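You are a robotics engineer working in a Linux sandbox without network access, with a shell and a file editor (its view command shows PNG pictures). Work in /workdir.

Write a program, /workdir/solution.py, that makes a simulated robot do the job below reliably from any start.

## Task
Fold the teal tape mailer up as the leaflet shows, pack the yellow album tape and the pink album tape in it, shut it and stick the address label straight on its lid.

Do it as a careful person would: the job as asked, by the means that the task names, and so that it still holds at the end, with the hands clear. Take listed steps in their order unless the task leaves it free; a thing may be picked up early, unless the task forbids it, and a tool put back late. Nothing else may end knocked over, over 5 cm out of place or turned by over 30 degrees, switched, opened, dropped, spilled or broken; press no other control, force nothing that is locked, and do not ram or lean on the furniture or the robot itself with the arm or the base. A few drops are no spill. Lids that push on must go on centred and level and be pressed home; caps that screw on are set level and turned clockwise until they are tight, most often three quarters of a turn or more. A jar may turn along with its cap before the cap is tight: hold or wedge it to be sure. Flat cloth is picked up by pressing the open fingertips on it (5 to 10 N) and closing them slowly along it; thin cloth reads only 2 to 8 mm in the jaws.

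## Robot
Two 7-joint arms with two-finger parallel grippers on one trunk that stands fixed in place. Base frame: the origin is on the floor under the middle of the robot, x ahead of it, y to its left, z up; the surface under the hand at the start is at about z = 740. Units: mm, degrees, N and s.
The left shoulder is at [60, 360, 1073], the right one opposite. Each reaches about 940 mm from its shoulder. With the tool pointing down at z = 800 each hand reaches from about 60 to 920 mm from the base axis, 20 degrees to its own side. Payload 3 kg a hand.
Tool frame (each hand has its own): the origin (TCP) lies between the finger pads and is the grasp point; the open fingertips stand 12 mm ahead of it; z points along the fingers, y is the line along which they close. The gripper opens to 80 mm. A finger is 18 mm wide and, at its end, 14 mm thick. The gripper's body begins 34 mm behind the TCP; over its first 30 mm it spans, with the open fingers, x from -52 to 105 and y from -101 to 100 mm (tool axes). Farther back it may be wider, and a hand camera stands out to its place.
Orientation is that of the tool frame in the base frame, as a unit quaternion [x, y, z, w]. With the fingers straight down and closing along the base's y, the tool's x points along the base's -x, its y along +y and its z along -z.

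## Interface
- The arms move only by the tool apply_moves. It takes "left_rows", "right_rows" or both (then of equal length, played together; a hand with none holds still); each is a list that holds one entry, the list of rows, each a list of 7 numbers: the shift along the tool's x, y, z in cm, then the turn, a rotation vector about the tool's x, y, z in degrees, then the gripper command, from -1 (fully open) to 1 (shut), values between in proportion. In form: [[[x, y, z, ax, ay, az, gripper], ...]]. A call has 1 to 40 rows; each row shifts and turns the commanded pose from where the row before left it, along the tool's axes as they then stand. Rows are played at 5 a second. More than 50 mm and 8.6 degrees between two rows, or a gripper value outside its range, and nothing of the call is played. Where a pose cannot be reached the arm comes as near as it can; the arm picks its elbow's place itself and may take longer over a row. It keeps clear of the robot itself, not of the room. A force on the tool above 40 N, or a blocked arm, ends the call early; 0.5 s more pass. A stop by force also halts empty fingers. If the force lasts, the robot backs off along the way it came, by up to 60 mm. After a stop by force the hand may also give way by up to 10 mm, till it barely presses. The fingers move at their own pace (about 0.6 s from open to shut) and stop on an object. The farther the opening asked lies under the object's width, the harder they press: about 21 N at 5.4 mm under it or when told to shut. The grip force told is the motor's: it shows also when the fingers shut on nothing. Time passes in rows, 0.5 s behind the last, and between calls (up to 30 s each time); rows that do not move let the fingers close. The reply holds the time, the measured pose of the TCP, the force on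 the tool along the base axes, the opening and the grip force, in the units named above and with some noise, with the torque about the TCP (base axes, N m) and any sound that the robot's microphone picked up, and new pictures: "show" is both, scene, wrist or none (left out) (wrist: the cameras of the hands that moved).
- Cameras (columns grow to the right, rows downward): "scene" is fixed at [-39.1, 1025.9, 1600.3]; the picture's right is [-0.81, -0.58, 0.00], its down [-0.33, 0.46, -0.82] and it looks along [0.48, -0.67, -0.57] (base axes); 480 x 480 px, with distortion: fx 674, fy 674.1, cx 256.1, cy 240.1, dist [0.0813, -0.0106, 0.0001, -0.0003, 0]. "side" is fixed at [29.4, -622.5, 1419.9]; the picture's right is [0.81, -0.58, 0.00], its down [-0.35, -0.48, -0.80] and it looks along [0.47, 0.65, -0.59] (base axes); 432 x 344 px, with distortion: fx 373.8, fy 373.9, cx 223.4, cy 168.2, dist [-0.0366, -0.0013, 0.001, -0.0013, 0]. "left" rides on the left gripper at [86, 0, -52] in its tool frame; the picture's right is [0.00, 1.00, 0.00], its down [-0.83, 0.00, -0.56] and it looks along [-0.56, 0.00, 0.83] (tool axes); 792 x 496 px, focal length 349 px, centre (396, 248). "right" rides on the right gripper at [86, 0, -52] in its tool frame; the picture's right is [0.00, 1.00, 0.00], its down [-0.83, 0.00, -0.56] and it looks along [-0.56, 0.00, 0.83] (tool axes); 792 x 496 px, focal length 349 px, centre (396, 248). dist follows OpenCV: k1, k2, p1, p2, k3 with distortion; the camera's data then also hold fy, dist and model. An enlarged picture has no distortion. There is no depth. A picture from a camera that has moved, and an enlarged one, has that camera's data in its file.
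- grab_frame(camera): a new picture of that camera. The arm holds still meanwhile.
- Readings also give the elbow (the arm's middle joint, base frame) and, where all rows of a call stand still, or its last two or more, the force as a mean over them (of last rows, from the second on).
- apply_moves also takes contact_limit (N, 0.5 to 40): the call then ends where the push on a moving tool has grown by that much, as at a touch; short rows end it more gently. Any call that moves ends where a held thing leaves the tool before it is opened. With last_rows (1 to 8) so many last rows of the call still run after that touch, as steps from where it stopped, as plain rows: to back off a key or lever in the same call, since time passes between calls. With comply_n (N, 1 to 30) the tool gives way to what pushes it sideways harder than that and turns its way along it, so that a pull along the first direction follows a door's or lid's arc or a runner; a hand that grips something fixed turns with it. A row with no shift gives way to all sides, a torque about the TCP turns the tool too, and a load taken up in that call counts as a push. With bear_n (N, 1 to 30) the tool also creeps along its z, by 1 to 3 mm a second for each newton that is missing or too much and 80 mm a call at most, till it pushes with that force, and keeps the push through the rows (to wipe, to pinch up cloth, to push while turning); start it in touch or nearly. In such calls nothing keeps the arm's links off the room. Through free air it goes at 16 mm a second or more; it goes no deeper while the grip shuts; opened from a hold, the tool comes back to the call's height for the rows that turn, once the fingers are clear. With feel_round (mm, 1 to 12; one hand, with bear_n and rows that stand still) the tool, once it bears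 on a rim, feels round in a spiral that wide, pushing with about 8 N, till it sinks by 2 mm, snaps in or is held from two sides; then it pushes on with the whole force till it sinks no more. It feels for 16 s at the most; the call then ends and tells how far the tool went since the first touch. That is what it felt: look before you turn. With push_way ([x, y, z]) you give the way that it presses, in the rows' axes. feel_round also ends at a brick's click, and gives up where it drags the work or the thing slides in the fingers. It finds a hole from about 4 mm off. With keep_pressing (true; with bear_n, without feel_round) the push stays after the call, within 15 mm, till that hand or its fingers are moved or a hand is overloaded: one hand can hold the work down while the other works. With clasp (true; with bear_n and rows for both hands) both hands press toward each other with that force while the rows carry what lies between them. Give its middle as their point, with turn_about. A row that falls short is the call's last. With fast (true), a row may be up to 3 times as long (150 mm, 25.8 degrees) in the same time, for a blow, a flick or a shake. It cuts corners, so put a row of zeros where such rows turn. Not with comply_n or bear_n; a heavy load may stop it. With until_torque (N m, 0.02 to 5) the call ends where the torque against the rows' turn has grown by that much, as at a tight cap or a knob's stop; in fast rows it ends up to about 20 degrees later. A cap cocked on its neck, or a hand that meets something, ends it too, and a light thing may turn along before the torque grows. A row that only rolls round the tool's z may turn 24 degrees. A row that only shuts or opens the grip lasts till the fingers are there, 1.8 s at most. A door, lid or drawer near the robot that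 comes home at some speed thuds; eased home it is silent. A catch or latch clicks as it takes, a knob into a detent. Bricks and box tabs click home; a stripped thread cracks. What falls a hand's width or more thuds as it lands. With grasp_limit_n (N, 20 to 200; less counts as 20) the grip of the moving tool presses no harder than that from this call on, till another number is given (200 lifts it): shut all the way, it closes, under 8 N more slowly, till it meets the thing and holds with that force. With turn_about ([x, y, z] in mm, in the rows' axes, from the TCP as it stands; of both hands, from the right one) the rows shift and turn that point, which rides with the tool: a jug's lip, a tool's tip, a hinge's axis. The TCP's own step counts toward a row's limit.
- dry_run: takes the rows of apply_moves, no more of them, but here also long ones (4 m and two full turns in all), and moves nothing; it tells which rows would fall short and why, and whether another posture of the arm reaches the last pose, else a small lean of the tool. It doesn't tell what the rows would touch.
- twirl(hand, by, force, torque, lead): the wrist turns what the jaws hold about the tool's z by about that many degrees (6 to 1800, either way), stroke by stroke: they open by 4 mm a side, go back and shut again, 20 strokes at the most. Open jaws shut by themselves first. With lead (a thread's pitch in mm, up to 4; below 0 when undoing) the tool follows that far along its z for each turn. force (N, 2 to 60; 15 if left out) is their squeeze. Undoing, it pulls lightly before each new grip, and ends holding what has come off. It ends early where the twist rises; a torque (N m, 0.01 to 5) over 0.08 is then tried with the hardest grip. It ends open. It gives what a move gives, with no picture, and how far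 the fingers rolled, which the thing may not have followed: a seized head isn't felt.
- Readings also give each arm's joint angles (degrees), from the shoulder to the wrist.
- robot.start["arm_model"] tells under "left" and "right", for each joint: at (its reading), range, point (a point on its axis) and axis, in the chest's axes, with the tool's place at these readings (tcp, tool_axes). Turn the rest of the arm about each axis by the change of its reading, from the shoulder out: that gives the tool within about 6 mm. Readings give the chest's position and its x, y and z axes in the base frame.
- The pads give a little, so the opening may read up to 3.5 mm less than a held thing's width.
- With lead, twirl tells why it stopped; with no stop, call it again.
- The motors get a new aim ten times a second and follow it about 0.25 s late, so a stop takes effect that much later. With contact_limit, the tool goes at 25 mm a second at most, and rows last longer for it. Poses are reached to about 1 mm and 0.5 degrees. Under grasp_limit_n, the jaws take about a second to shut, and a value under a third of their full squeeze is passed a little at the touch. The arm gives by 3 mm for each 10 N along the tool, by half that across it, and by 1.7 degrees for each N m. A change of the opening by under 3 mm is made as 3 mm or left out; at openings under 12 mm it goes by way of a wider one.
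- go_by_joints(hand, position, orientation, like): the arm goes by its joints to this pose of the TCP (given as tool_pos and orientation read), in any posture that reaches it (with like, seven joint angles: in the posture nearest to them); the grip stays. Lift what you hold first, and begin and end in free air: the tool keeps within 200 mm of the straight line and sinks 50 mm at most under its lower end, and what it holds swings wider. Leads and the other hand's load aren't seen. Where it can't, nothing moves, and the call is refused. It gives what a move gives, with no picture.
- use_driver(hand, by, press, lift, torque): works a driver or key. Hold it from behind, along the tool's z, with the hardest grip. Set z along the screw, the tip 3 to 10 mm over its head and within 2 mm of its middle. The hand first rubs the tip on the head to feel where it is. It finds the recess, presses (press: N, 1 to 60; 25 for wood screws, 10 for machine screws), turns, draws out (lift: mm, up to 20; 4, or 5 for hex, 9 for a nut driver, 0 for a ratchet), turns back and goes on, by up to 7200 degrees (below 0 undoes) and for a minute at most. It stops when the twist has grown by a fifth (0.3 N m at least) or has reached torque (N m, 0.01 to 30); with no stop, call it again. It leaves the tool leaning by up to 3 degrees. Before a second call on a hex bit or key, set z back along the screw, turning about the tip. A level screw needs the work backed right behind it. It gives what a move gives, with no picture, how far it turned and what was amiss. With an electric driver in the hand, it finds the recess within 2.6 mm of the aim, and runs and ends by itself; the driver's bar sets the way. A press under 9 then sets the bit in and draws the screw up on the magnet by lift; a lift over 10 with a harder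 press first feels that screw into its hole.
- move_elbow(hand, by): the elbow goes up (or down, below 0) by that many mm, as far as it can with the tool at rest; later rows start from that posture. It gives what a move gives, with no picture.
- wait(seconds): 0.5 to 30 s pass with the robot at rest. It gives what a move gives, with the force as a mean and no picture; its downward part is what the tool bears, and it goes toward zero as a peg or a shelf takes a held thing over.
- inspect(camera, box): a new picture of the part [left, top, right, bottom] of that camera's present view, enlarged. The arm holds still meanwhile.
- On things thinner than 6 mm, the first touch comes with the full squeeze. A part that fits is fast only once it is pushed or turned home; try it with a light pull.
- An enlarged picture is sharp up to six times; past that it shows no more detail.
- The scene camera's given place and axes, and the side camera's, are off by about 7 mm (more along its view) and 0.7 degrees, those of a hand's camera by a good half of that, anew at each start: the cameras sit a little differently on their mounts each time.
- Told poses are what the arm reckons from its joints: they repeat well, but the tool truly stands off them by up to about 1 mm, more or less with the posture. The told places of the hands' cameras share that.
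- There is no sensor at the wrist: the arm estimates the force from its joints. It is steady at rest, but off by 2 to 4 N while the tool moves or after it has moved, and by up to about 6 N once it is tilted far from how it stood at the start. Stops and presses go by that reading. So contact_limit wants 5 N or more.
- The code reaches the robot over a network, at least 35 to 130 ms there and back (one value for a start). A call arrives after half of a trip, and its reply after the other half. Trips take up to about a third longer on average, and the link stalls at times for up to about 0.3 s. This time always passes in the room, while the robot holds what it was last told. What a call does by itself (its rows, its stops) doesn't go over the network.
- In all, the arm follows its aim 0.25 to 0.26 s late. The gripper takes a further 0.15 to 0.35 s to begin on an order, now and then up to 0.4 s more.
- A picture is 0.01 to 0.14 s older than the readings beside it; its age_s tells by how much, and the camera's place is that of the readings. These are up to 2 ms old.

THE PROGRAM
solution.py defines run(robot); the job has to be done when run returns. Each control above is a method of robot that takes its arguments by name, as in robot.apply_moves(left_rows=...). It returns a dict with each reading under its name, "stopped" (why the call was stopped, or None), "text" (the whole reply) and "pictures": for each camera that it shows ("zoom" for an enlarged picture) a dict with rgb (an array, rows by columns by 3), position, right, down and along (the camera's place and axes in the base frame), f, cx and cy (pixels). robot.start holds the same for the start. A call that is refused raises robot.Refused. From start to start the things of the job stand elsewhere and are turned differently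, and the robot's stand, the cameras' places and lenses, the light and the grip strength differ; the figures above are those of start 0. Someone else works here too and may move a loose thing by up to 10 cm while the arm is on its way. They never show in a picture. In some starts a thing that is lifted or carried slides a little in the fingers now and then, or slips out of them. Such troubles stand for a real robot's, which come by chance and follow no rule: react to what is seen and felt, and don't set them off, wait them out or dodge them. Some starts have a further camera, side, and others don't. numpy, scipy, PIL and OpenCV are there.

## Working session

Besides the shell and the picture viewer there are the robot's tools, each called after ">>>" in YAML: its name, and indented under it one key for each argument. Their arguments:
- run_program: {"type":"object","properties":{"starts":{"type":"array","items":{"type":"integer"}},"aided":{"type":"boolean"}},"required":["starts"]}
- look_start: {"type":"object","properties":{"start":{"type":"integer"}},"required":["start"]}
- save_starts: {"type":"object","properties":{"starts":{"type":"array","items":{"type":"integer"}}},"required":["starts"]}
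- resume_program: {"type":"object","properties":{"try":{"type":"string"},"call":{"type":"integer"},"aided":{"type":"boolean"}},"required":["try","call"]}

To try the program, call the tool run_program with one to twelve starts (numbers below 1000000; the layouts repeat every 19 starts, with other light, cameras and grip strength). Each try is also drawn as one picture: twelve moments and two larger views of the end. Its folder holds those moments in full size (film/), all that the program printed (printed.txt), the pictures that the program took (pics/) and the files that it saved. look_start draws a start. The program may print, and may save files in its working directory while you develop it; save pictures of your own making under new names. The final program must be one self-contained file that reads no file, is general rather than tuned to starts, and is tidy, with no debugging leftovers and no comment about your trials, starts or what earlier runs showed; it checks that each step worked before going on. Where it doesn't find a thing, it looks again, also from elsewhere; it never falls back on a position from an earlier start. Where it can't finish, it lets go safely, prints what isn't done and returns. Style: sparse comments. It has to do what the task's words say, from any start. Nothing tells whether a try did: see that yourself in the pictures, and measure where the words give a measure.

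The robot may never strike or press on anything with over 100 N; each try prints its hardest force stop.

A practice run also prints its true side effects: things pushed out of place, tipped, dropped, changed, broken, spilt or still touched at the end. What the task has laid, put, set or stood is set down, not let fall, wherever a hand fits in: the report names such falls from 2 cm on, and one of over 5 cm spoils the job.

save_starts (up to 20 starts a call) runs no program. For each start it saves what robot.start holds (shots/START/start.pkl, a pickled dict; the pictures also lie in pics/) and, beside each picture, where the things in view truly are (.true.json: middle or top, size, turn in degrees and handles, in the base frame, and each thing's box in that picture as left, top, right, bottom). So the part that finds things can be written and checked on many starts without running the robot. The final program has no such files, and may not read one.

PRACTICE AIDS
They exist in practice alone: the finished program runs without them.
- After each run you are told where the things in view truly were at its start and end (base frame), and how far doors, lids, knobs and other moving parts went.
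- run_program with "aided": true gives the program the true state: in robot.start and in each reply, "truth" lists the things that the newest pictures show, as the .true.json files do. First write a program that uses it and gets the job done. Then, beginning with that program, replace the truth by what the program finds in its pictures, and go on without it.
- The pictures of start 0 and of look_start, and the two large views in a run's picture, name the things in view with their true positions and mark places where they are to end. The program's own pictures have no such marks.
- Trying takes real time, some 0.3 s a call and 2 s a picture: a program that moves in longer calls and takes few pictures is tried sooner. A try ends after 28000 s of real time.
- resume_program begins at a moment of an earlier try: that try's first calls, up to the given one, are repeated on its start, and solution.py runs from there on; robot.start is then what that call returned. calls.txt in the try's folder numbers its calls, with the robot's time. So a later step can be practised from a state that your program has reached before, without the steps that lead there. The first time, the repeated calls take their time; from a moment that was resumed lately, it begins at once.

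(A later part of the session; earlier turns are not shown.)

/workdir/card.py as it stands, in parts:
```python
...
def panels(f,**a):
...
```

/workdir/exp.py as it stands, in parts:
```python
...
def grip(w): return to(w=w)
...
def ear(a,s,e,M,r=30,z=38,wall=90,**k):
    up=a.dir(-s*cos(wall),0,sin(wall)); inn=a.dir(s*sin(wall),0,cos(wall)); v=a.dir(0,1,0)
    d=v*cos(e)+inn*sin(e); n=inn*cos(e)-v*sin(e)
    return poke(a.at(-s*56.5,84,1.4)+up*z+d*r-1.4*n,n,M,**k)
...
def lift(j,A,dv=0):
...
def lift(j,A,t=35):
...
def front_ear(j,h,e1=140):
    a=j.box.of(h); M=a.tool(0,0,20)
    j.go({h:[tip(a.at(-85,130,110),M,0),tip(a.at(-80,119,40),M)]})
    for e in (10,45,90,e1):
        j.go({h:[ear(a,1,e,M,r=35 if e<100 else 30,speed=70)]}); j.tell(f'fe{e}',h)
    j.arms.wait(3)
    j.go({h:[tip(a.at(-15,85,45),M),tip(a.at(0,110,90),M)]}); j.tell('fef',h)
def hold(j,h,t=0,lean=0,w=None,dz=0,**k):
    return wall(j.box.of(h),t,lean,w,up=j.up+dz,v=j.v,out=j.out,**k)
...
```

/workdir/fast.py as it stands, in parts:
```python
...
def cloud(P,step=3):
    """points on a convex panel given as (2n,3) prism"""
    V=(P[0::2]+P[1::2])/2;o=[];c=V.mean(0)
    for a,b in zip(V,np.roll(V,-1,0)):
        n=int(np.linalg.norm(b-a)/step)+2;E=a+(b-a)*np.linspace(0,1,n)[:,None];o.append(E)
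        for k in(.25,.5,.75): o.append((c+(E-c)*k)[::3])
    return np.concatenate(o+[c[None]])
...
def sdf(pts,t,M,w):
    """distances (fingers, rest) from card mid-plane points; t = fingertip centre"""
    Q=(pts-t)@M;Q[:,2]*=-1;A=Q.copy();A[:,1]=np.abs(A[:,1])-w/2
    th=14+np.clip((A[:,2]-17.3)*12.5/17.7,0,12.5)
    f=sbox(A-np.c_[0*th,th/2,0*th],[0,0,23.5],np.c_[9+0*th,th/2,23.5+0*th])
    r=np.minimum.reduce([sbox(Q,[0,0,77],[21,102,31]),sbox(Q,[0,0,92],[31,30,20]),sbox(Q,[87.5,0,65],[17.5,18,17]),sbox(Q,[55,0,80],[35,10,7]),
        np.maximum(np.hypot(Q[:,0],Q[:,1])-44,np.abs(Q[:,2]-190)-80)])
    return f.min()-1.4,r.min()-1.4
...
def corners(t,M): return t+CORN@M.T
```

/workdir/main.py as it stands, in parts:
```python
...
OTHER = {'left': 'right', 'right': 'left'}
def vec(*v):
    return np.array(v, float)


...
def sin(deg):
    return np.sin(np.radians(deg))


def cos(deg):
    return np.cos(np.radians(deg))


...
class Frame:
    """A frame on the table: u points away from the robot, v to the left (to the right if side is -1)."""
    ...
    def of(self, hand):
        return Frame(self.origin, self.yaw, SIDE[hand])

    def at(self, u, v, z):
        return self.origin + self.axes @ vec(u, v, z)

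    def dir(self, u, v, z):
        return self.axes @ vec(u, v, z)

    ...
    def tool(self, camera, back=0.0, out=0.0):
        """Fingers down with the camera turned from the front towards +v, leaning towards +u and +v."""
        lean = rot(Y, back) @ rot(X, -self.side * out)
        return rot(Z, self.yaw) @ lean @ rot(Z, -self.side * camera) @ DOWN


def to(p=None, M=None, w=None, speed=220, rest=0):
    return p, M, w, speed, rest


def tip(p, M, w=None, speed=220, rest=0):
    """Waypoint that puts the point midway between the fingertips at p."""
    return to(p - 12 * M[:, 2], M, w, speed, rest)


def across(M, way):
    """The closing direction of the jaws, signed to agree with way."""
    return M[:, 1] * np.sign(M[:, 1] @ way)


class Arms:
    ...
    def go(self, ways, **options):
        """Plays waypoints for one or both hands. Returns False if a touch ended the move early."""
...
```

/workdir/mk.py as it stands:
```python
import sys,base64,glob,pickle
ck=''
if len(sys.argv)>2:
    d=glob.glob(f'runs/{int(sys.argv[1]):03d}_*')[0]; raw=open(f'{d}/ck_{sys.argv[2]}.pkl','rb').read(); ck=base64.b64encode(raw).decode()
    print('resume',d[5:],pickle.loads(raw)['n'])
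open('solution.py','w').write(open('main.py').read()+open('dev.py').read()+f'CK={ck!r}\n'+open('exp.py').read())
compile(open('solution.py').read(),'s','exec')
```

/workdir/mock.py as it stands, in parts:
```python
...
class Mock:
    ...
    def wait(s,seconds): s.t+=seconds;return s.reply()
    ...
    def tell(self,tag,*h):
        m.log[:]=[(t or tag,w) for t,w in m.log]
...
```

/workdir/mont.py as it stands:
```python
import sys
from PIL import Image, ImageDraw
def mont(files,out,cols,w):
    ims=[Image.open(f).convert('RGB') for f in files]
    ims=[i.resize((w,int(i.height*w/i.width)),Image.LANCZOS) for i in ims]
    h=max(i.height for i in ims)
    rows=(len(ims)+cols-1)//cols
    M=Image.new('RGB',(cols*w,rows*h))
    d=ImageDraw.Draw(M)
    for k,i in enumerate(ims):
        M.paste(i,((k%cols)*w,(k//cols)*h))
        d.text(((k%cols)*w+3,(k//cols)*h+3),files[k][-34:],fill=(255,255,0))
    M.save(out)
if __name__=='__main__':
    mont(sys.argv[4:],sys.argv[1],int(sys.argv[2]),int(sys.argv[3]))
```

```bash
cd /workdir; cat > t7.py <<'E'
from fast import *
from main import *
f=Frame((0,0,0),0)
def C(bw,e=0):
    P=panels(f,bw=bw,fw=70,lbe=e)
    return cloud(P['lbe'],3),np.concatenate([cloud(P[k],4) for k in('lw','lid','bw')])
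S={bw:C(bw) for bw in(56,66,76,86)}
res=[]
for c,b,o,w,v,z in itertools.product((30,45,60,75),(-30,-20,-10,0),(10,20,30,40),(0,40,80),(120,126,132),(14,24,34)):
    M=f.tool(c,b,o);y=across(M,vec(1,1,0));off=-(w/2+7)*y
    ok=True;cl=[];us=[]
    for bw,(E,W) in S.items():
        for u in range(130,50,-3):
            t=vec(u,v,z)+off
            if min(sdf(E[E[:,1]>100],t,M,w))<0.5:break
        if u<52 or u<56+z/np.tan(np.radians(bw)): ok=False;break
        us.append(u);cl.append(min(sdf(W,t,M,w)))
        if cl[-1]<0: ok=False;break
    if not ok: continue
    t=vec(us[0]+4,v,z)+off
    cl.append(min(sdf(S[76][1],t,M,w)))
    if min(sdf(S[66][0][S[66][0][:,1]>100],vec(us[1]-d,v+8,z)+off,M,w)[0] for d in(6,12,18))>-1: continue
    K=corners(t,M);far=max(0,*K[K[:,2]<85][:,1],0);low=min(K[:,2].min(),(t-(w/2+14)*y)[2]-5)
    res.append((round(min(cl),1),round(far),round(low),c,b,o,w,v,z,us,np.round(cl)))
res=[r for r in res if r[2]>6]
for lim in(200,220,240):
    print(lim)
    for r in sorted([r for r in res if r[1]<lim],key=lambda r:-r[0])[:7]: print(r)
E
time python3 t7.py
```

```text
200
(np.float64(-5.4), 199, 24, 30, -20, 30, 80, 126, 34, [97, 91, 85, 76], array([19., 12.,  6.,  1., -5.]))
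220
(np.float64(0.9), 214, 15, 45, -20, 30, 80, 126, 34, [97, 91, 82, 76], array([19., 15., 12.,  6.,  1.]))
(np.float64(0.6), 205, 14, 30, -20, 30, 80, 132, 24, [94, 88, 79, 73], array([25., 19., 16.,  8.,  1.]))
(np.float64(-0.1), 211, 26, 45, -20, 20, 80, 132, 34, [94, 88, 82, 76], array([20., 15., 10.,  5., -0.]))
(np.float64(-2.1), 214, 20, 45, -10, 40, 80, 120, 34, [97, 88, 82, 73], array([15., 13.,  9.,  5., -2.]))
(np.float64(-2.8), 205, 24, 30, -20, 30, 80, 132, 34, [97, 88, 82, 76], array([23., 18., 12.,  5., -3.]))
(np.float64(-4.2), 208, 15, 45, -20, 30, 80, 120, 34, [100, 91, 85, 76], array([12., 10.,  6.,  3., -4.]))
(np.float64(-5.2), 205, 26, 45, -20, 20, 80, 126, 34, [97, 91, 85, 76], array([13.,  8.,  4.,  1., -5.]))
240
(np.float64(14.2), 239, 8, 60, -20, 30, 80, 132, 34, [91, 85, 79, 70], array([23., 22., 20., 19., 14.]))
(np.float64(11.0), 237, 8, 60, -10, 40, 80, 126, 34, [94, 85, 79, 70], array([21., 21., 19., 16., 11.]))
(np.float64(9.4), 237, 12, 60, 0, 40, 80, 126, 24, [88, 82, 76, 70], array([23., 22., 16., 11.,  9.]))
(np.float64(8.0), 233, 8, 60, -20, 30, 80, 126, 34, [94, 88, 82, 73], array([17., 16., 14., 13.,  8.]))
(np.float64(7.4), 226, 20, 45, -10, 40, 80, 132, 34, [94, 85, 76, 70], array([26., 24., 21., 15.,  7.]))
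(np.float64(7.4), 239, 24, 60, -10, 30, 80, 132, 34, [91, 85, 76, 70], array([20., 19., 17., 10.,  7.]))
(np.float64(7.2), 239, 14, 60, -10, 30, 80, 132, 24, [91, 82, 76, 70], array([23., 23., 20., 11.,  7.]))
real	0m6.681s
user	0m6.708s
sys	0m0.056s
```

```bash
cd /workdir; cat >> s3.py <<'E'
def outer(a,p,M,w,**k): return tip(p-(w/2+7)*across(M,a.dir(1,1,0)),M,w,**k)
def back_ear(j,h):
    a=j.box.of(h); M=a.tool(0,0,20); N=a.tool(50,-15,35)
    j.go({h:[outer(a,a.at(30,140,120),N,80),outer(a,a.at(55,145,62),N,80),outer(a,a.at(100,146,56),N,80),outer(a,a.at(100,130,32),N,80,speed=100)]}); j.tell('be',h)
    for u,v,z in ((72,130,32),(52,127,32),(36,120,33),(24,108,34)):
        j.go({h:[outer(a,a.at(u,v,z),N,80,speed=70)]}); j.tell(f'be{u}',h)
    j.go({h:[outer(a,a.at(22,135,50),N,80),outer(a,a.at(22,145,85),N,80),tip(a.at(35,155,85),a.tool(0,-10,20),0),tip(a.at(44,150,42),a.tool(0,-10,20))]}); j.tell('beo',h)
    for e,wl,N in ((45,80,a.tool(0,-12,20)),(90,82,a.tool(0,-12,20)),(140,78,a.tool(0,-10,20))):
        j.go({h:[ear(a,-1,e,N,wall=wl,speed=70)]}); j.tell(f'be{e}',h)
    j.arms.wait(3)
    j.go({h:[tip(a.at(10,85,45),M),tip(a.at(0,110,90),M)]}); j.tell('bef',h)
def upright(j,B):
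    A=OTHER[B]; b=j.box.of(B); M=b.tool(90,0,20)
    j.go({B:[tip(b.at(60,170,190),M,0),tip(b.at(150,160,150),M),tip(b.at(150,108,122),M),tip(b.at(100,108,122),M,speed=100)],A:[hold(j,A,0,-5,speed=50)]}); j.tell('u100',A,B)
    for u in (70,55):
        j.go({B:[tip(b.at(u,108,122),M,speed=60)]}); j.tell(f'u{u}',A,B)
    for l in (0,3,5):
        j.go({A:[hold(j,A,0,l,speed=10)]}); j.tell(f'lean{l}',A,B)
    j.go({B:[tip(b.at(85,110,122),M,speed=60),tip(b.at(85,170,150),M),tip(b.at(0,200,150),b.tool(0,0,10))]}); j.tell('held',A,B)
E
cat > e1.py <<'E'
def experiment(j):
    A,B='left','right'; a,b=j.box.of(A),j.box.of(B)
    front_ear(j,B,150); back_ear(j,B)
    j.mark('q3')
    lift(j,B)
    j.mark('q4')
    upright(j,B)
    j.snap('left','right')
    j.mark('q5')
E
cat s1.py s2.py s3.py e1.py > exp.py; python3 mk.py 41 q2
```

```text
resume 041_start0 54
```

>>> resume_program:
  try: "041_start0"
  call: 54
  aided: true

```text
start 0: the program ran to its end; ended at 153 s after 33 calls; force stops 0; side effects: tape mailer front is still touched; tape mailer left back ear is still touched; picture: runs/042_start0/film.png
truly, at the start (base frame, mm): teal tape mailer middle [568.0, 45.0, 741.0], turned -91.0 degrees; yellow album tape middle [468.0, -349.0, 783.0], turned -136.0 degrees; teal tape mailer inside top [572.0, 45.0, 743.0], turned -91.0 degrees; pink album tape middle [516.0, -400.0, 783.0], turned -136.0 degrees; address label middle [470.0, 382.0, 815.0], turned -85.0 degrees; teal tape mailer left wall top middle [572.0, 198.0, 741.0], turned to 0.0 degrees (shut 90.0, open 0.0); teal tape mailer left outer wall middle [571.0, 164.0, 741.0], turned to -0.0 degrees (shut 90.0, open 0.0); teal tape mailer left inner wall middle [573.0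, 231.0, 741.0], turned to 0.0 degrees (shut 90.0, open 0.0); teal tape mailer left back ear middle [657.0, 153.0, 741.0], turned to 0.0 degrees (shut 90.0, open 0.0); teal tape mailer left front ear middle [485.0, 156.0, 741.0], turned to -0.0 degrees (shut 90.0, open 0.0); tape holder middle [492.0, -375.0, 751.0], turned -136.0 degrees; teal tape mailer left lid wing middle [744.0, 140.0, 741.0], turned to 0.0 degrees (shut 90.0, open 0.0); mailer leaflet middle [766.0, 390.0, 873.0], turned -88.0 degrees; teal tape mailer back wall middle [656.0, 43.0, 741.0], turned to -0.0 degrees (shut 90.0, open 0.0); label feeder middle [508.0, 385.0, 777.0], turned -85.0 degrees; teal tape mailer front wall middle [482.0, 47.0, 741.0], turned to 0.0 degrees (shut 90.0, open 0.0)
truly, at the end (base frame, mm): teal tape mailer middle [471.0, 26.0, 742.0], turned -90.0 degrees; yellow album tape middle [468.0, -349.0, 783.0], turned -136.0 degrees; teal tape mailer inside top [475.0, 26.0, 743.0], turned -90.0 degrees; pink album tape middle [516.0, -400.0, 783.0], turned -136.0 degrees; teal tape mailer left front ear middle [417.0, 136.0, 772.0], turned to 0.0 degrees (shut 90.0, open 0.0); teal tape mailer front wall middle [416.0, 26.0, 773.0], turned to 92.4 degrees (shut 90.0, open 0.0); teal tape mailer left outer wall middle [472.0, 145.0, 742.0], turned to 0.3 degrees (shut 90.0, open 0.0); teal tape mailer left back ear middle [507.0, 119.0, 773.0], turned to 71.1 degrees (shut 90.0, open 0.0); teal tape mailer right inner wall middle [472.0, -126.0, 816.0], turned to 1.4 degrees (shut 90.0, open 0.0); teal tape mailer left wall top middle [472.0, 179.0, 742.0], turned to -0.0 degrees (shut 90.0, open 0.0); teal tape mailer right lid wing middle [534.0, -73.0, 858.0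], turned to 1.4 degrees (shut 90.0, open 0.0); teal tape mailer right wall top middle [472.0, -105.0, 790.0], turned to 1.3 degrees (shut 90.0, open 0.0); teal tape mailer left inner wall middle [472.0, 212.0, 742.0], turned to -0.0 degrees (shut 90.0, open 0.0); teal tape mailer back wall middle [531.0, 26.0, 772.0], turned to 84.7 degrees (shut 90.0, open 0.0); teal tape mailer left lid wing middle [535.0, 126.0, 858.0], turned to -1.4 degrees (shut 90.0, open 0.0); teal tape mailer right front ear middle [441.0, -60.0, 770.0], turned to 88.2 degrees (shut 90.0, open 0.0)
truly, parts that move: teal tape mailer left wall top turns from 90 (shut) to 0 (open) degrees: 0 at the start, 0 to 0 on the way, -0 at the end; teal tape mailer left outer wall turns from 90 (shut) to 0 (open) degrees: -0 at the start, -0 to 0.3 on the way, 0.3 at the end; teal tape mailer left inner wall turns from 90 (shut) to 0 (open) degrees: 0 at the start, 0 to 0 on the way, -0 at the end; teal tape mailer left back ear turns from 90 (shut) to 0 (open) degrees: 0 at the start, 0 to 132.2 on the way, 71.1 at the end; teal tape mailer left front ear turns from 90 (shut) to 0 (open) degrees: -0 at the start, -0 to -0 on the way, 0 at the end; teal tape mailer left lid wing turns from 90 (shut) to 0 (open) degrees: 0 at the start, -7.4 to 0 on the way, -1.4 at the end; teal tape mailer back wall turns from 90 (shut) to 0 (open) degrees: -0 at the start, -0 to 84.7 on the way, 84.7 at the end; teal tape mailer front wall turns from 90 (shut) to 0 (open) degrees: 0 at the start, 0 to 92.4 on the way, 92.4 at the end
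w0.0 box(1,0,2) y0 t0 bw=72 fw=86 lbe=74 rfe=146
fef #61 t106 R(0.4,-110.4,90.3) F(-1,0,-1) w0.0 box(1,0,2) y0 t0 fw=86 lbe=74 rfe=82
be #62 t109 R(60.5,-105.6,39.2) F(-1,-0,0) w79.9 box(1,0,2) y0 t0 fw=86 lbe=74 rfe=82
be72 #63 t110 R(33.3,-106.3,40.1) F(2,-2,0) w79.9 box(0,-1,2) y0 t0 fw=86 lbe=74 rbe=8 rfe=80
be52 #64 t111 R(13.2,-102.9,39.8) F(2,-1,-0) w79.9 box(-2,-2,2) y-1 t0 fw=87 lbe=74 rbe=19 rfe=68
be36 #65 t112 R(-2.7,-96.6,40.7) F(3,-1,-1) w79.9 box(-1,-2,2) y-1 t0 fw=87 lbe=74 rbe=38 rfe=66
be24 #66 t113 R(-13.9,-85.3,43.1) F(5,-4,0) w79.0 box(-3,-2,2) y-3 t0 fw=85 lbe=74 rbe=69 rfe=66
beo #67 t116 R(43.8,-150.6,42.1) F(1,-2,-0) w0.0 box(1,0,2) y0 t0 fw=86 lbe=74 rbe=32 rfe=65
be45 #68 t117 R(54.1,-118.4,41.1) F(1,-0,-0) w0.0 box(2,0,2) y1 t0 fw=86 lbe=74 rbe=54 rfe=65
be90 #69 t118 R(32.0,-99.8,43.8) F(2,-1,-1) w0.0 box(0,-1,2) y0 t0 fw=86 lbe=74 rbe=90 rfe=65
be140 #70 t120 R(33.9,-71.7,44.8) F(-1,-2,0) w0.0 box(1,0,1) y1 t0 bw=76 fw=86 lbe=74 rbe=134 rfe=65
bef #72 t125 R(-0.3,-111.2,89.9) F(-0,0,-1) w0.0 box(1,0,2) y0 t0 fw=86 lbe=74 rbe=77 rfe=65
[ck q3 #72]
tilt #73 t129 R(-90.9,-200.5,90.8) F(1,0,0) w0.0 L(-32.4,67.1,87.7) F(-1,-0,0) w2.9 box(10,0,35) y0 t35 bw=68 fw=64 lbe=74 rfe=65
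l #75 t134 R(43.2,-74.7,133.9) F(2,-3,-1) w0.0 L(-32.1,67.6,87.9) F(-1,2,2) w2.9 box(12,1,35) y1 t35 fw=64 lbe=74 rbe=111 rfe=110 riw=8 row=99 rwt=11
flat #78 t140 R(-59.5,-205.1,110.2) F(0,-0,-1) w0.0 L(-64.3,65.7,19.9) F(-1,1,8) w2.9 box(2,-1,2) y0 t0 bw=63 fw=64 lbe=74 rfe=82 row=52
[ck q4 #78]
u100 #79 t145 L(-58.6,66.6,23.4) F(-2,1,2) w2.9 R(103.2,-108.9,131.8) F(6,-1,20) w0.0 box(0,-1,2) y0 t0 fw=84 lbe=74 rbe=76 rlw=4
u70 #80 t146 L(-58.1,66.2,23.2) F(-2,-0,2) w2.9 R(70.0,-108.2,121.0) F(0,-1,-2) w0.0 box(0,-1,2) y0 t1 fw=84 lbe=74 lid=8 rbe=85 rlw=3 row=48
u55 #81 t147 L(-58.2,66.3,23.0) F(-2,-0,2) w2.9 R(55.5,-108.9,121.9) F(2,-1,-0) w0.0 box(0,-1,2) y0 t0 fw=84 lbe=74 lid=9 rbe=88 rlw=4 row=48
lean0 #82 t148 L(-56.7,66.2,23.1) F(-1,1,2) w2.9 R(55.5,-108.7,122.0) F(2,-1,-1) w0.0 box(0,-1,2) y0 t0 fw=89 lbe=74 lid=9 rbe=88 rlw=4 row=48
lean3 #83 t149 L(-55.3,66.4,23.6) F(-3,1,2) w2.9 R(55.8,-108.9,122.2) F(2,-2,0) w0.0 box(0,-1,2) y0 t1 fw=91 lbe=74 lid=9 rbe=88 rlw=7 row=48
lean5 #84 t149 L(-55.2,66.3,23.5) F(-2,1,4) w2.9 R(55.8,-108.6,122.2) F(3,-1,-0) w0.0 box(0,-1,2) y-1 t1 fw=92 lbe=74 lid=9 rbe=87 rlw=12 row=48
held #85 t153 L(-54.3,66.2,23.3) F(-1,-1,4) w2.9 R(0.2,-200.9,149.8) F(1,-1,-1) w0.0 box(1,-1,2) y0 t1 bw=85 fw=92 lbe=71
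[ck q5 #87]
```

```bash
cd /workdir; ls runs/042*/film runs/042*/pics; python3 mont.py v/m.png 2 640 runs/042*/pics/*.png $(ls runs/042*/film/* | tail -2)
```

```text
runs/042_start0/film:
00_66s.png
01_72s.png
02_78s.png
03_90s.png
04_97s.png
05_104s.png
06_110s.png
07_117s.png
08_124s.png
09_145s.png
10_153s.png
11_153s.png

runs/042_start0/pics:
114_left.json
114_left.png
115_right.json
115_right.png
```

View /workdir/v/m.png

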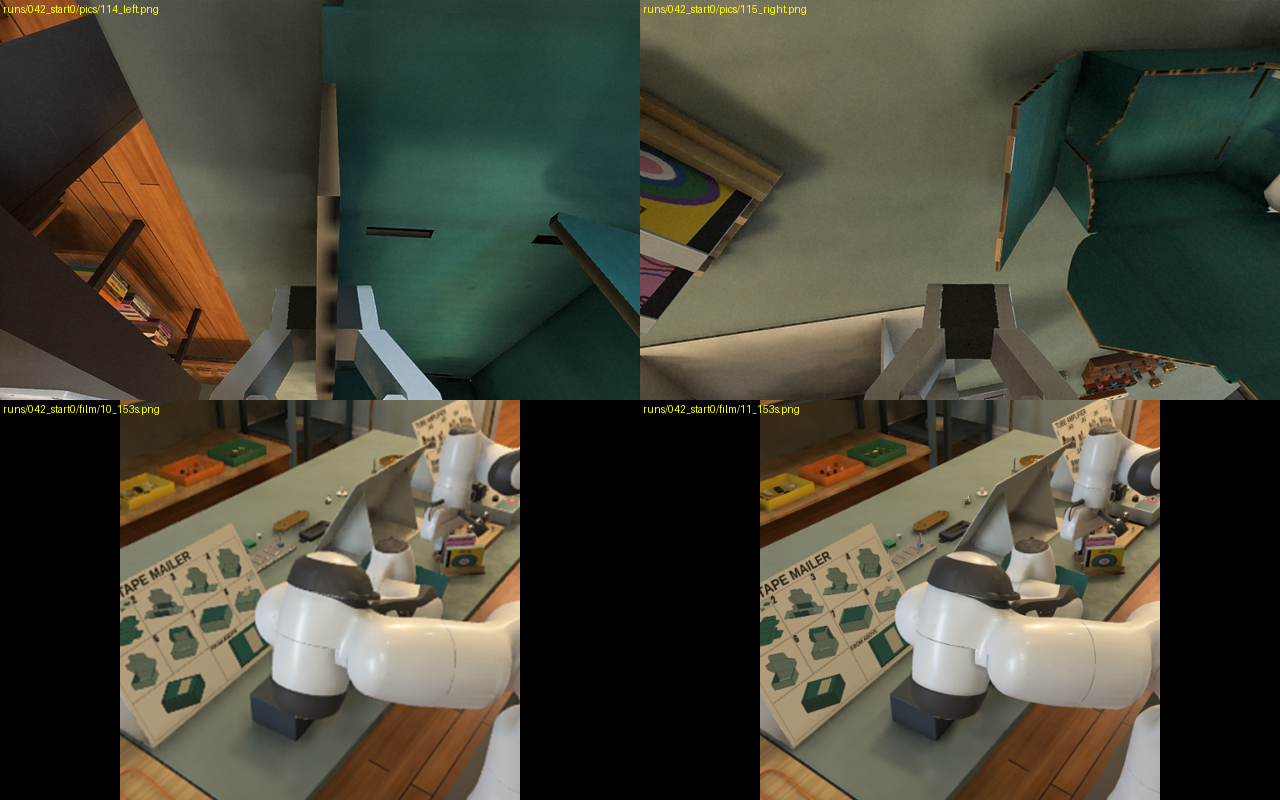

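```bash
cd /workdir; cat >> s3.py <<'E'
def roll(j,A,u=0):
    B=OTHER[A]; a=j.box.of(A)
    def inner(v,z,w,out,**k):
        M=a.tool(0,0,out); return tip(a.at(u,v,z)+(w/2+7)*across(M,a.dir(0,1,0)),M,w,**k)
    j.go({A:[inner(205,100,0,10),inner(195,68,0,10),inner(160,88,0,10,speed=100),inner(125,96,0,10,speed=80),inner(100,96,36,10,speed=60)]}); j.tell('r90',A,B)
    for v,z,w,o in ((77,96,36,10),(63,85,36,10),(52,68,36,8),(47,47,39,4),(52,39,33,2),(57,33,27,0)):
        j.go({A:[inner(v,z,w,o,speed=40)]}); j.tell(f'v{v}',A,B)
    j.mark('down')
    M=a.tool(0)
    j.go({A:[tip(a.at(u,84.7,28),M,16,speed=20)]}); j.tell('sq16',A,B)
    j.snap(A)
    j.go({A:[to(w=0,rest=4)]}); j.tell('sq',A,B)
    j.snap(A)
    j.mark('rolled')
E
cat > e1.py <<'E'
def experiment(j):
    A,B='left','right'; a,b=j.box.of(A),j.box.of(B)
    roll(j,B)
E
cat s1.py s2.py s3.py e1.py > exp.py; python3 mk.py 42 q5
```

```text
resume 042_start0 87
```

>>> resume_program:
  try: "042_start0"
  call: 87
  aided: true

```text
start 0: the program ran to its end; ended at 167 s after 11 calls; force stops 0; side effects: tape mailer front is still touched; tape mailer right side is still touched; tape mailer right inner is still touched; picture: runs/043_start0/film.png
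truly, at the start (base frame, mm): teal tape mailer middle [568.0, 45.0, 741.0], turned -91.0 degrees; yellow album tape middle [468.0, -349.0, 783.0], turned -136.0 degrees; teal tape mailer inside top [572.0, 45.0, 743.0], turned -91.0 degrees; pink album tape middle [516.0, -400.0, 783.0], turned -136.0 degrees; address label middle [470.0, 382.0, 815.0], turned -85.0 degrees; teal tape mailer left wall top middle [572.0, 198.0, 741.0], turned to 0.0 degrees (shut 90.0, open 0.0); teal tape mailer left outer wall middle [571.0, 164.0, 741.0], turned to -0.0 degrees (shut 90.0, open 0.0); teal tape mailer left inner wall middle [573.0, 231.0, 741.0], turned to 0.0 degrees (shut 90.0, open 0.0); teal tape mailer left back ear middle [657.0, 153.0, 741.0], turned to 0.0 degrees (shut 90.0, open 0.0); teal tape mailer left front ear middle [485.0, 156.0, 741.0], turned to -0.0 degrees (shut 90.0, open 0.0); tape holder middle [492.0, -375.0, 751.0], turned -136.0 degrees; teal tape mailer left lid wing middle [744.0, 140.0, 741.0], turned to 0.0 degrees (shut 90.0, open 0.0); mailer leaflet middle [766.0, 390.0, 873.0], turned -88.0 degrees; teal tape mailer back wall middle [656.0, 43.0, 741.0], turned to -0.0 degrees (shut 90.0, open 0.0); label feeder middle [508.0, 385.0, 777.0], turned -85.0 degrees; teal tape mailer front wall middle [482.0, 47.0, 741.0], turned to 0.0 degrees (shut 90.0, open 0.0)
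truly, at the end (base frame, mm): teal tape mailer middle [472.0, 25.0, 742.0], turned -90.0 degrees; yellow album tape middle [468.0, -349.0, 783.0], turned -136.0 degrees; teal tape mailer inside top [476.0, 25.0, 743.0], turned -90.0 degrees; pink album tape middle [516.0, -400.0, 783.0], turned -136.0 degrees; address label middle [470.0, 382.0, 815.0], turned -85.0 degrees; teal tape mailer right inner wall middle [473.0, -44.0, 783.0], turned to 111.5 degrees (shut 90.0, open 0.0); teal tape mailer right outer wall middle [473.0, -63.0, 772.0], turned to 89.3 degrees (shut 90.0, open 0.0); teal tape mailer right wall top middle [473.0, -62.0, 805.0], turned to 37.0 degrees (shut 90.0, open 0.0); teal tape mailer right front ear middle [442.0, -60.0, 770.0], turned to 89.5 degrees (shut 90.0, open 0.0); teal tape mailer left front ear middle [416.0, 135.0, 771.0], turned to 0.0 degrees (shut 90.0, open 0.0); teal tape mailer right back ear middle [513.0, -60.0, 776.0], turned to 89.3 degrees (shut 90.0, open 0.0); teal tape mailer front wall middle [417.0, 25.0, 772.0], turned to 91.5 degrees (shut 90.0, open 0.0); teal tape mailer left outer wall middle [472.0, 144.0, 742.0], turned to 0.7 degrees (shut 90.0, open 0.0); teal tape mailer left back ear middle [513.0, 119.0, 776.0], turned to 70.7 degrees (shut 90.0, open 0.0); teal tape mailer back wall middle [537.0, 26.0, 771.0], turned to 74.7 degrees (shut 90.0, open 0.0); teal tape mailer left wall top middle [472.0, 178.0, 743.0], turned to -0.0 degrees (shut 90.0, open 0.0)
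truly, parts that move: teal tape mailer left wall top turns from 90 (shut) to 0 (open) degrees: 0 at the start, 0 to 0 on the way, -0 at the end; teal tape mailer left outer wall turns from 90 (shut) to 0 (open) degrees: -0 at the start, -0 to 0.8 on the way, 0.7 at the end; teal tape mailer left inner wall turns from 90 (shut) to 0 (open) degrees: 0 at the start, 0 to 0 on the way, 0 at the end; teal tape mailer left back ear turns from 90 (shut) to 0 (open) degrees: 0 at the start, 0 to 73.9 on the way, 70.7 at the end; teal tape mailer left front ear turns from 90 (shut) to 0 (open) degrees: -0 at the start, -0 to -0 on the way, 0 at the end; teal tape mailer left lid wing turns from 90 (shut) to 0 (open) degrees: 0 at the start, -1.4 to 0 on the way, -1.4 at the end; teal tape mailer back wall turns from 90 (shut) to 0 (open) degrees: -0 at the start, -0 to 84.7 on the way, 74.7 at the end; teal tape mailer front wall turns from 90 (shut) to 0 (open) degrees: 0 at the start, 0 to 92.4 on the way, 91.5 at the end
r90 #88 t156 R(0.1,-124.3,91.3) F(-0,-2,-0) w35.8 L(-54.6,66.3,23.1) F(0,-1,3) w2.9 box(2,-1,2) y0 t0 fw=92 lbe=71 rbe=88 rfe=89 riw=4 row=86 rwt=5
v77 #89 t158 R(0.5,-102.3,91.2) F(1,-4,-2) w35.1 L(-54.6,66.9,23.0) F(-0,2,4) w2.9 box(2,0,3) y0 t1 fw=92 lbe=71 rbe=91 rfe=90 riw=12 row=90 rwt=19
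v63 #90 t159 R(0.7,-88.6,80.6) F(-1,-4,-1) w35.3 L(-54.5,67.1,22.8) F(-0,2,4) w2.9 box(2,0,2) y0 t0 fw=92 lbe=71 rbe=95 rfe=90 riw=12 row=90 rwt=45
v52 #91 t160 R(0.5,-76.9,65.6) F(-1,-4,2) w35.6 L(-54.6,67.1,22.5) F(-0,1,2) w2.9 box(2,0,2) y1 t0 fw=92 lbe=71 rbe=100 rfe=90 riw=22 row=90 rwt=65
v47 #92 t161 R(0.2,-72.4,47.2) F(-1,-1,3) w39.6 L(-54.8,66.1,22.7) F(-1,1,2) w3.4 box(2,0,2) y1 t0 bw=74 fw=92 lbe=71 rbe=96 rfe=95 riw=74 row=91 rwt=50
v52 #93 t162 R(-0.0,-73.7,41.5) F(-1,1,6) w32.9 L(-54.6,66.1,22.6) F(-0,-2,1) w3.4 box(2,0,2) y0 t0 bw=74 fw=92 lbe=71 rbe=94 rfe=90 riw=92 row=90 rwt=44
v57 #94 t164 R(-0.1,-75.6,38.0) F(-4,-1,12) w30.0 L(-54.3,66.2,22.2) F(1,-2,-1) w3.4 box(3,-1,2) y0 t0 bw=74 fw=92 lbe=71 rbe=91 rfe=90 riw=104 row=90 rwt=39
[ck down #94]
sq16 #95 t165 R(-0.1,-78.0,36.2) F(-4,9,18) w26.9 L(-54.6,65.4,22.6) F(2,-5,-2) w3.4 box(2,-1,2) y0 t0 bw=74 fw=92 lbe=71 rbe=89 rfe=90 riw=111 row=89 rwt=37
sq #97 t167 R(-0.2,-78.5,35.8) F(-2,9,17) w26.5 L(-54.6,65.2,22.6) F(2,-5,-2) w3.4 box(2,-2,2) y0 t0 bw=75 fw=92 lbe=71 rbe=89 rfe=90 riw=111 row=89 rwt=37
[ck rolled #98]
```

```bash
cd /workdir; cat > e1.py <<'E'
def experiment(j):
    A,B='left','right'; a,b=j.box.of(A),j.box.of(B)
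    j.go({B:[tip(b.at(0,120,160),b.tool(45,0,20),80),tip(b.at(0,40,115),b.tool(90,0,30),80)]}); j.tell('look',A,B)
    j.robot.inspect(camera=B,box=[150,100,650,413])
    j.go({A:[hold(j,A,0,9,speed=10)]}); j.tell('l9',A)
    j.robot.inspect(camera=B,box=[150,100,650,413])
    j.go({A:[hold(j,A,0,13,speed=10)]}); j.tell('l13',A)
    j.go({B:[tip(b.at(-150,130,190),b.tool(0,-35,0),80),tip(b.at(-170,-20,150),b.tool(0,-50,0),80)]}); j.tell('look',A,B)
    j.snap(B)
E
cat s1.py s2.py s3.py e1.py > exp.py; python3 mk.py 42 q5
```

```text
resume 042_start0 87
```

>>> resume_program:
  try: "042_start0"
  call: 87
  aided: true

```text
start 0: the program ran to its end; ended at 163 s after 7 calls; force stops 0; side effects: tape mailer front is still touched; picture: runs/044_start0/film.png
truly, at the start (base frame, mm): teal tape mailer middle [568.0, 45.0, 741.0], turned -91.0 degrees; yellow album tape middle [468.0, -349.0, 783.0], turned -136.0 degrees; teal tape mailer inside top [572.0, 45.0, 743.0], turned -91.0 degrees; pink album tape middle [516.0, -400.0, 783.0], turned -136.0 degrees; address label middle [470.0, 382.0, 815.0], turned -85.0 degrees; teal tape mailer left wall top middle [572.0, 198.0, 741.0], turned to 0.0 degrees (shut 90.0, open 0.0); teal tape mailer left outer wall middle [571.0, 164.0, 741.0], turned to -0.0 degrees (shut 90.0, open 0.0); teal tape mailer left inner wall middle [573.0, 231.0, 741.0], turned to 0.0 degrees (shut 90.0, open 0.0); teal tape mailer left back ear middle [657.0, 153.0, 741.0], turned to 0.0 degrees (shut 90.0, open 0.0); teal tape mailer left front ear middle [485.0, 156.0, 741.0], turned to -0.0 degrees (shut 90.0, open 0.0); tape holder middle [492.0, -375.0, 751.0], turned -136.0 degrees; teal tape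 mailer left lid wing middle [744.0, 140.0, 741.0], turned to 0.0 degrees (shut 90.0, open 0.0); mailer leaflet middle [766.0, 390.0, 873.0], turned -88.0 degrees; teal tape mailer back wall middle [656.0, 43.0, 741.0], turned to -0.0 degrees (shut 90.0, open 0.0); label feeder middle [508.0, 385.0, 777.0], turned -85.0 degrees; teal tape mailer front wall middle [482.0, 47.0, 741.0], turned to 0.0 degrees (shut 90.0, open 0.0)
truly, at the end (base frame, mm): teal tape mailer middle [477.0, 28.0, 742.0], turned -89.0 degrees; yellow album tape middle [468.0, -349.0, 783.0], turned -136.0 degrees; teal tape mailer inside top [481.0, 29.0, 744.0], turned -89.0 degrees; pink album tape middle [516.0, -400.0, 783.0], turned -136.0 degrees; address label middle [470.0, 382.0, 815.0], turned -85.0 degrees; teal tape mailer left front ear middle [420.0, 137.0, 772.0], turned to 0.0 degrees (shut 90.0, open 0.0); teal tape mailer front wall middle [422.0, 27.0, 774.0], turned to 92.5 degrees (shut 90.0, open 0.0); teal tape mailer left outer wall middle [474.0, 147.0, 743.0], turned to 0.2 degrees (shut 90.0, open 0.0); teal tape mailer left back ear middle [518.0, 127.0, 775.0], turned to 60.5 degrees (shut 90.0, open 0.0); teal tape mailer left wall top middle [473.0, 181.0, 743.0], turned to -0.0 degrees (shut 90.0, open 0.0); teal tape mailer left inner wall middle [473.0, 215.0, 743.0], turned to -0.0 degrees (shut 90.0, open 0.0); teal tape mailer back wall middle [541.0, 30.0, 771.0], turned to 76.1 degrees (shut 90.0, open 0.0); teal tape mailer right front ear middle [449.0, -58.0, 771.0], turned to 88.2 degrees (shut 90.0, open 0.0); teal tape mailer left lid wing middle [557.0, 130.0, 855.0], turned to -1.3 degrees (shut 90.0, open 0.0); teal tape mailer lid middle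 [558.0, 30.0, 855.0], turned to 5.2 degrees (shut 90.0, open 0.0); teal tape mailer right back ear middle [519.0, -61.0, 776.0], turned to 76.6 degrees (shut 90.0, open 0.0)
truly, parts that move: teal tape mailer left wall top turns from 90 (shut) to 0 (open) degrees: 0 at the start, 0 to 0 on the way, -0 at the end; teal tape mailer left outer wall turns from 90 (shut) to 0 (open) degrees: -0 at the start, -0 to 0.3 on the way, 0.2 at the end; teal tape mailer left inner wall turns from 90 (shut) to 0 (open) degrees: 0 at the start, 0 to 0 on the way, -0 at the end; teal tape mailer left back ear turns from 90 (shut) to 0 (open) degrees: 0 at the start, 0 to 71.1 on the way, 60.5 at the end; teal tape mailer left front ear turns from 90 (shut) to 0 (open) degrees: -0 at the start, -0 to -0 on the way, 0 at the end; teal tape mailer left lid wing turns from 90 (shut) to 0 (open) degrees: 0 at the start, -1.4 to 0 on the way, -1.3 at the end; teal tape mailer back wall turns from 90 (shut) to 0 (open) degrees: -0 at the start, -0 to 84.7 on the way, 76.1 at the end; teal tape mailer front wall turns from 90 (shut) to 0 (open) degrees: 0 at the start, 0 to 92.5 on the way, 92.5 at the end
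look #88 t156 L(-54.9,68.0,22.4) F(-3,4,4) w5.3 R(2.9,-43.7,118.9) F(1,-10,8) w79.9 box(12,12,2) y10 t0 fw=92 lbe=71 lid=14 rbe=77 rfe=88 rlw=6
l9 #90 t157 L(-54.8,68.1,23.7) F(-5,8,4) w6.0 box(12,11,2) y10 t1 fw=92 lbe=71 lid=14 rbe=78 rfe=88 rlw=6
l13 #92 t158 L(-53.5,68.3,23.7) F(-7,8,5) w7.1 box(14,12,2) y10 t1 fw=92 lbe=71 lid=14 rbe=78 rfe=88 rlw=8
look #93 t163 L(-51.7,66.4,23.6) F(-2,-0,5) w5.2 R(-169.8,18.8,150.5) F(-1,1,1) w79.9 box(7,1,3) y1 t1 bw=76 fw=92 lbe=60 lid=5 rbe=77 rfe=88
```

```bash
cd /workdir; python3 mont.py v/m.png 2 700 runs/044*/pics/*.png
```

```text
(no output)
```

View /workdir/v/m.png

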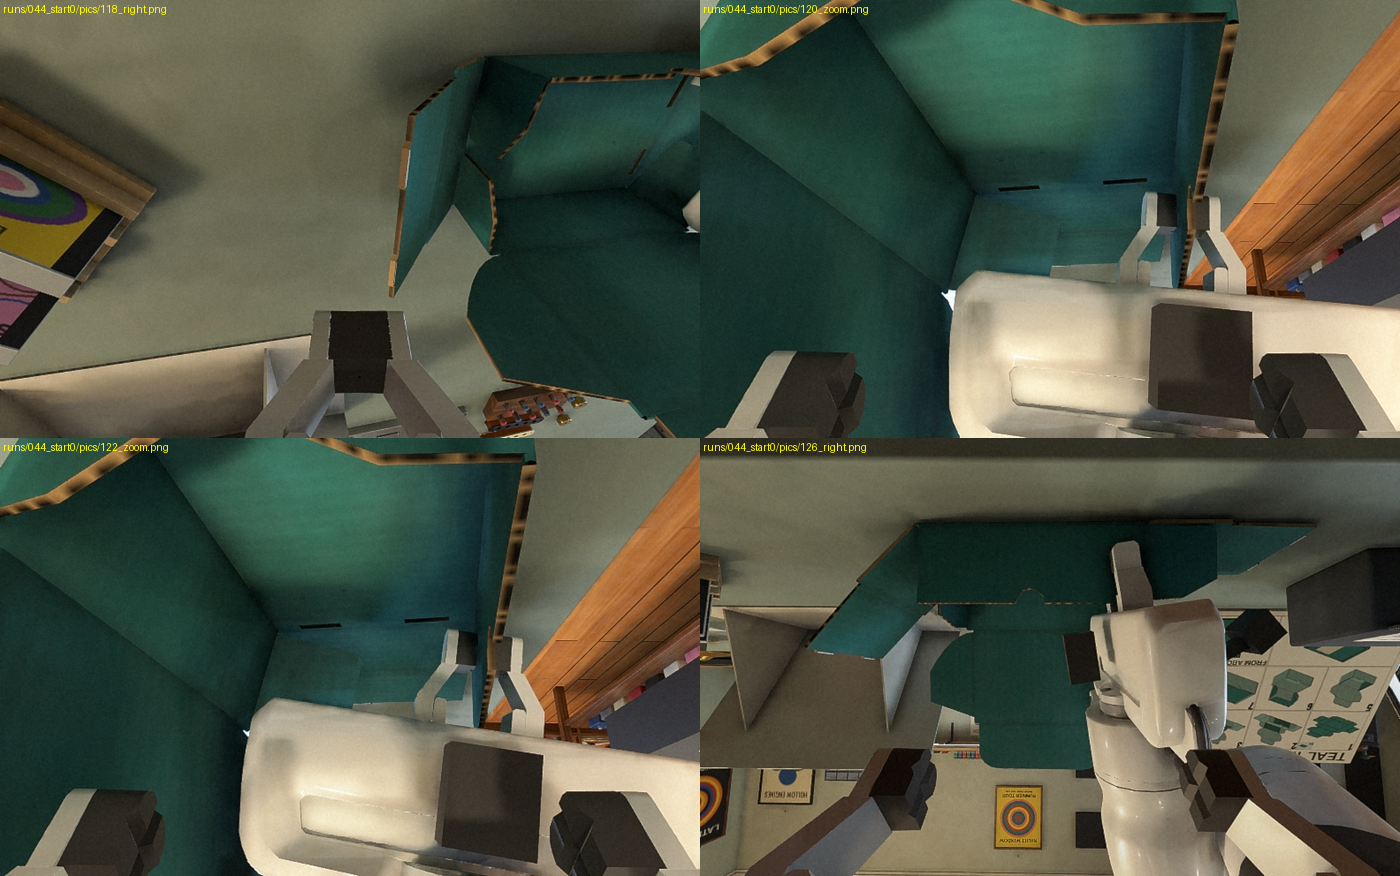

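```bash
cd /workdir
python3 - <<'E'
s=open('s3.py').read()
s=s.replace("for u,v,z in ((72,130,32),(52,127,32),(36,120,33),(24,108,34)):\n        j.go({h:[outer(a,a.at(u,v,z),N,80,speed=70)]}); j.tell(f'be{u}',h)",
"j.go({h:[outer(a,a.at(u,v,z),N,w,speed=70) for u,v,z,w in ((72,130,32,80),(52,127,32,80),(36,120,33,70),(26,110,34,60))]}); j.tell('be1',h)")
s=s.replace("[outer(a,a.at(22,135,50),N,80),outer(a,a.at(22,145,85),N,80)","[outer(a,a.at(26,130,45),N,60),outer(a,a.at(22,145,85),N,60)")
s+='''
def upright(j,B):
    A=OTHER[B]; b=j.box.of(B); M=b.tool(0)
    def at(t,r=203,**k): return tip(b.at(65.5+r*cos(t),30,1.4+r*sin(t)),M,0,**k)
    j.go({B:[tip(b.at(0,120,260),M,0),at(65,275),at(50,240),at(50)]+[at(t,speed=150) for t in (60,70,80,90)],A:[hold(j,A,0,-8,speed=50)]}); j.tell('u90',A,B)
    j.go({B:[at(t,speed=100) for t in (96,103)]}); j.tell('u103',A,B)
    for l in (0,4,7):
        j.go({A:[hold(j,A,0,l,speed=10)]}); j.tell(f'lean{l}',A)
    j.go({B:[at(85),at(80,260),tip(b.at(0,150,260),M),tip(b.at(0,200,150),b.tool(0,0,10))]}); j.tell('held',A,B)
    j.arms.wait(4); j.tell('held',A,B)
'''
open('s3.py','w').write(s)
E
cat > e1.py <<'E'
def experiment(j):
    A,B='left','right'; a,b=j.box.of(A),j.box.of(B)
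    j.up,j.v,j.out=23,69,22
    j.go({A:[tip(a.at(-56.5,95,100),a.tool(90,0,22),24),hold(j,A,dz=45),hold(j,A,lean=-3,speed=80),to(w=0,rest=3)]}); j.tell('pinch',A,B)
    j.go({B:[grip(16),to(rest=1),tip(b.at(-56.5,65,100),b.tool(90,0,5)),tip(b.at(-70,130,120),b.tool(0,0,20),0)],A:[to(rest=3),hold(j,A,lean=-10,dz=-1)]}); j.tell('rel',A,B)
    j.mark('q2')
    back_ear(j,B); front_ear(j,B,150)
    j.mark('q3')
    lift(j,B)
    j.mark('q4')
    upright(j,B)
    j.snap('left')
    j.mark('q5')
    roll(j,B)
E
cat s1.py s2.py s3.py e1.py > exp.py; python3 mk.py 41 q1
```

```text
resume 041_start0 52
```

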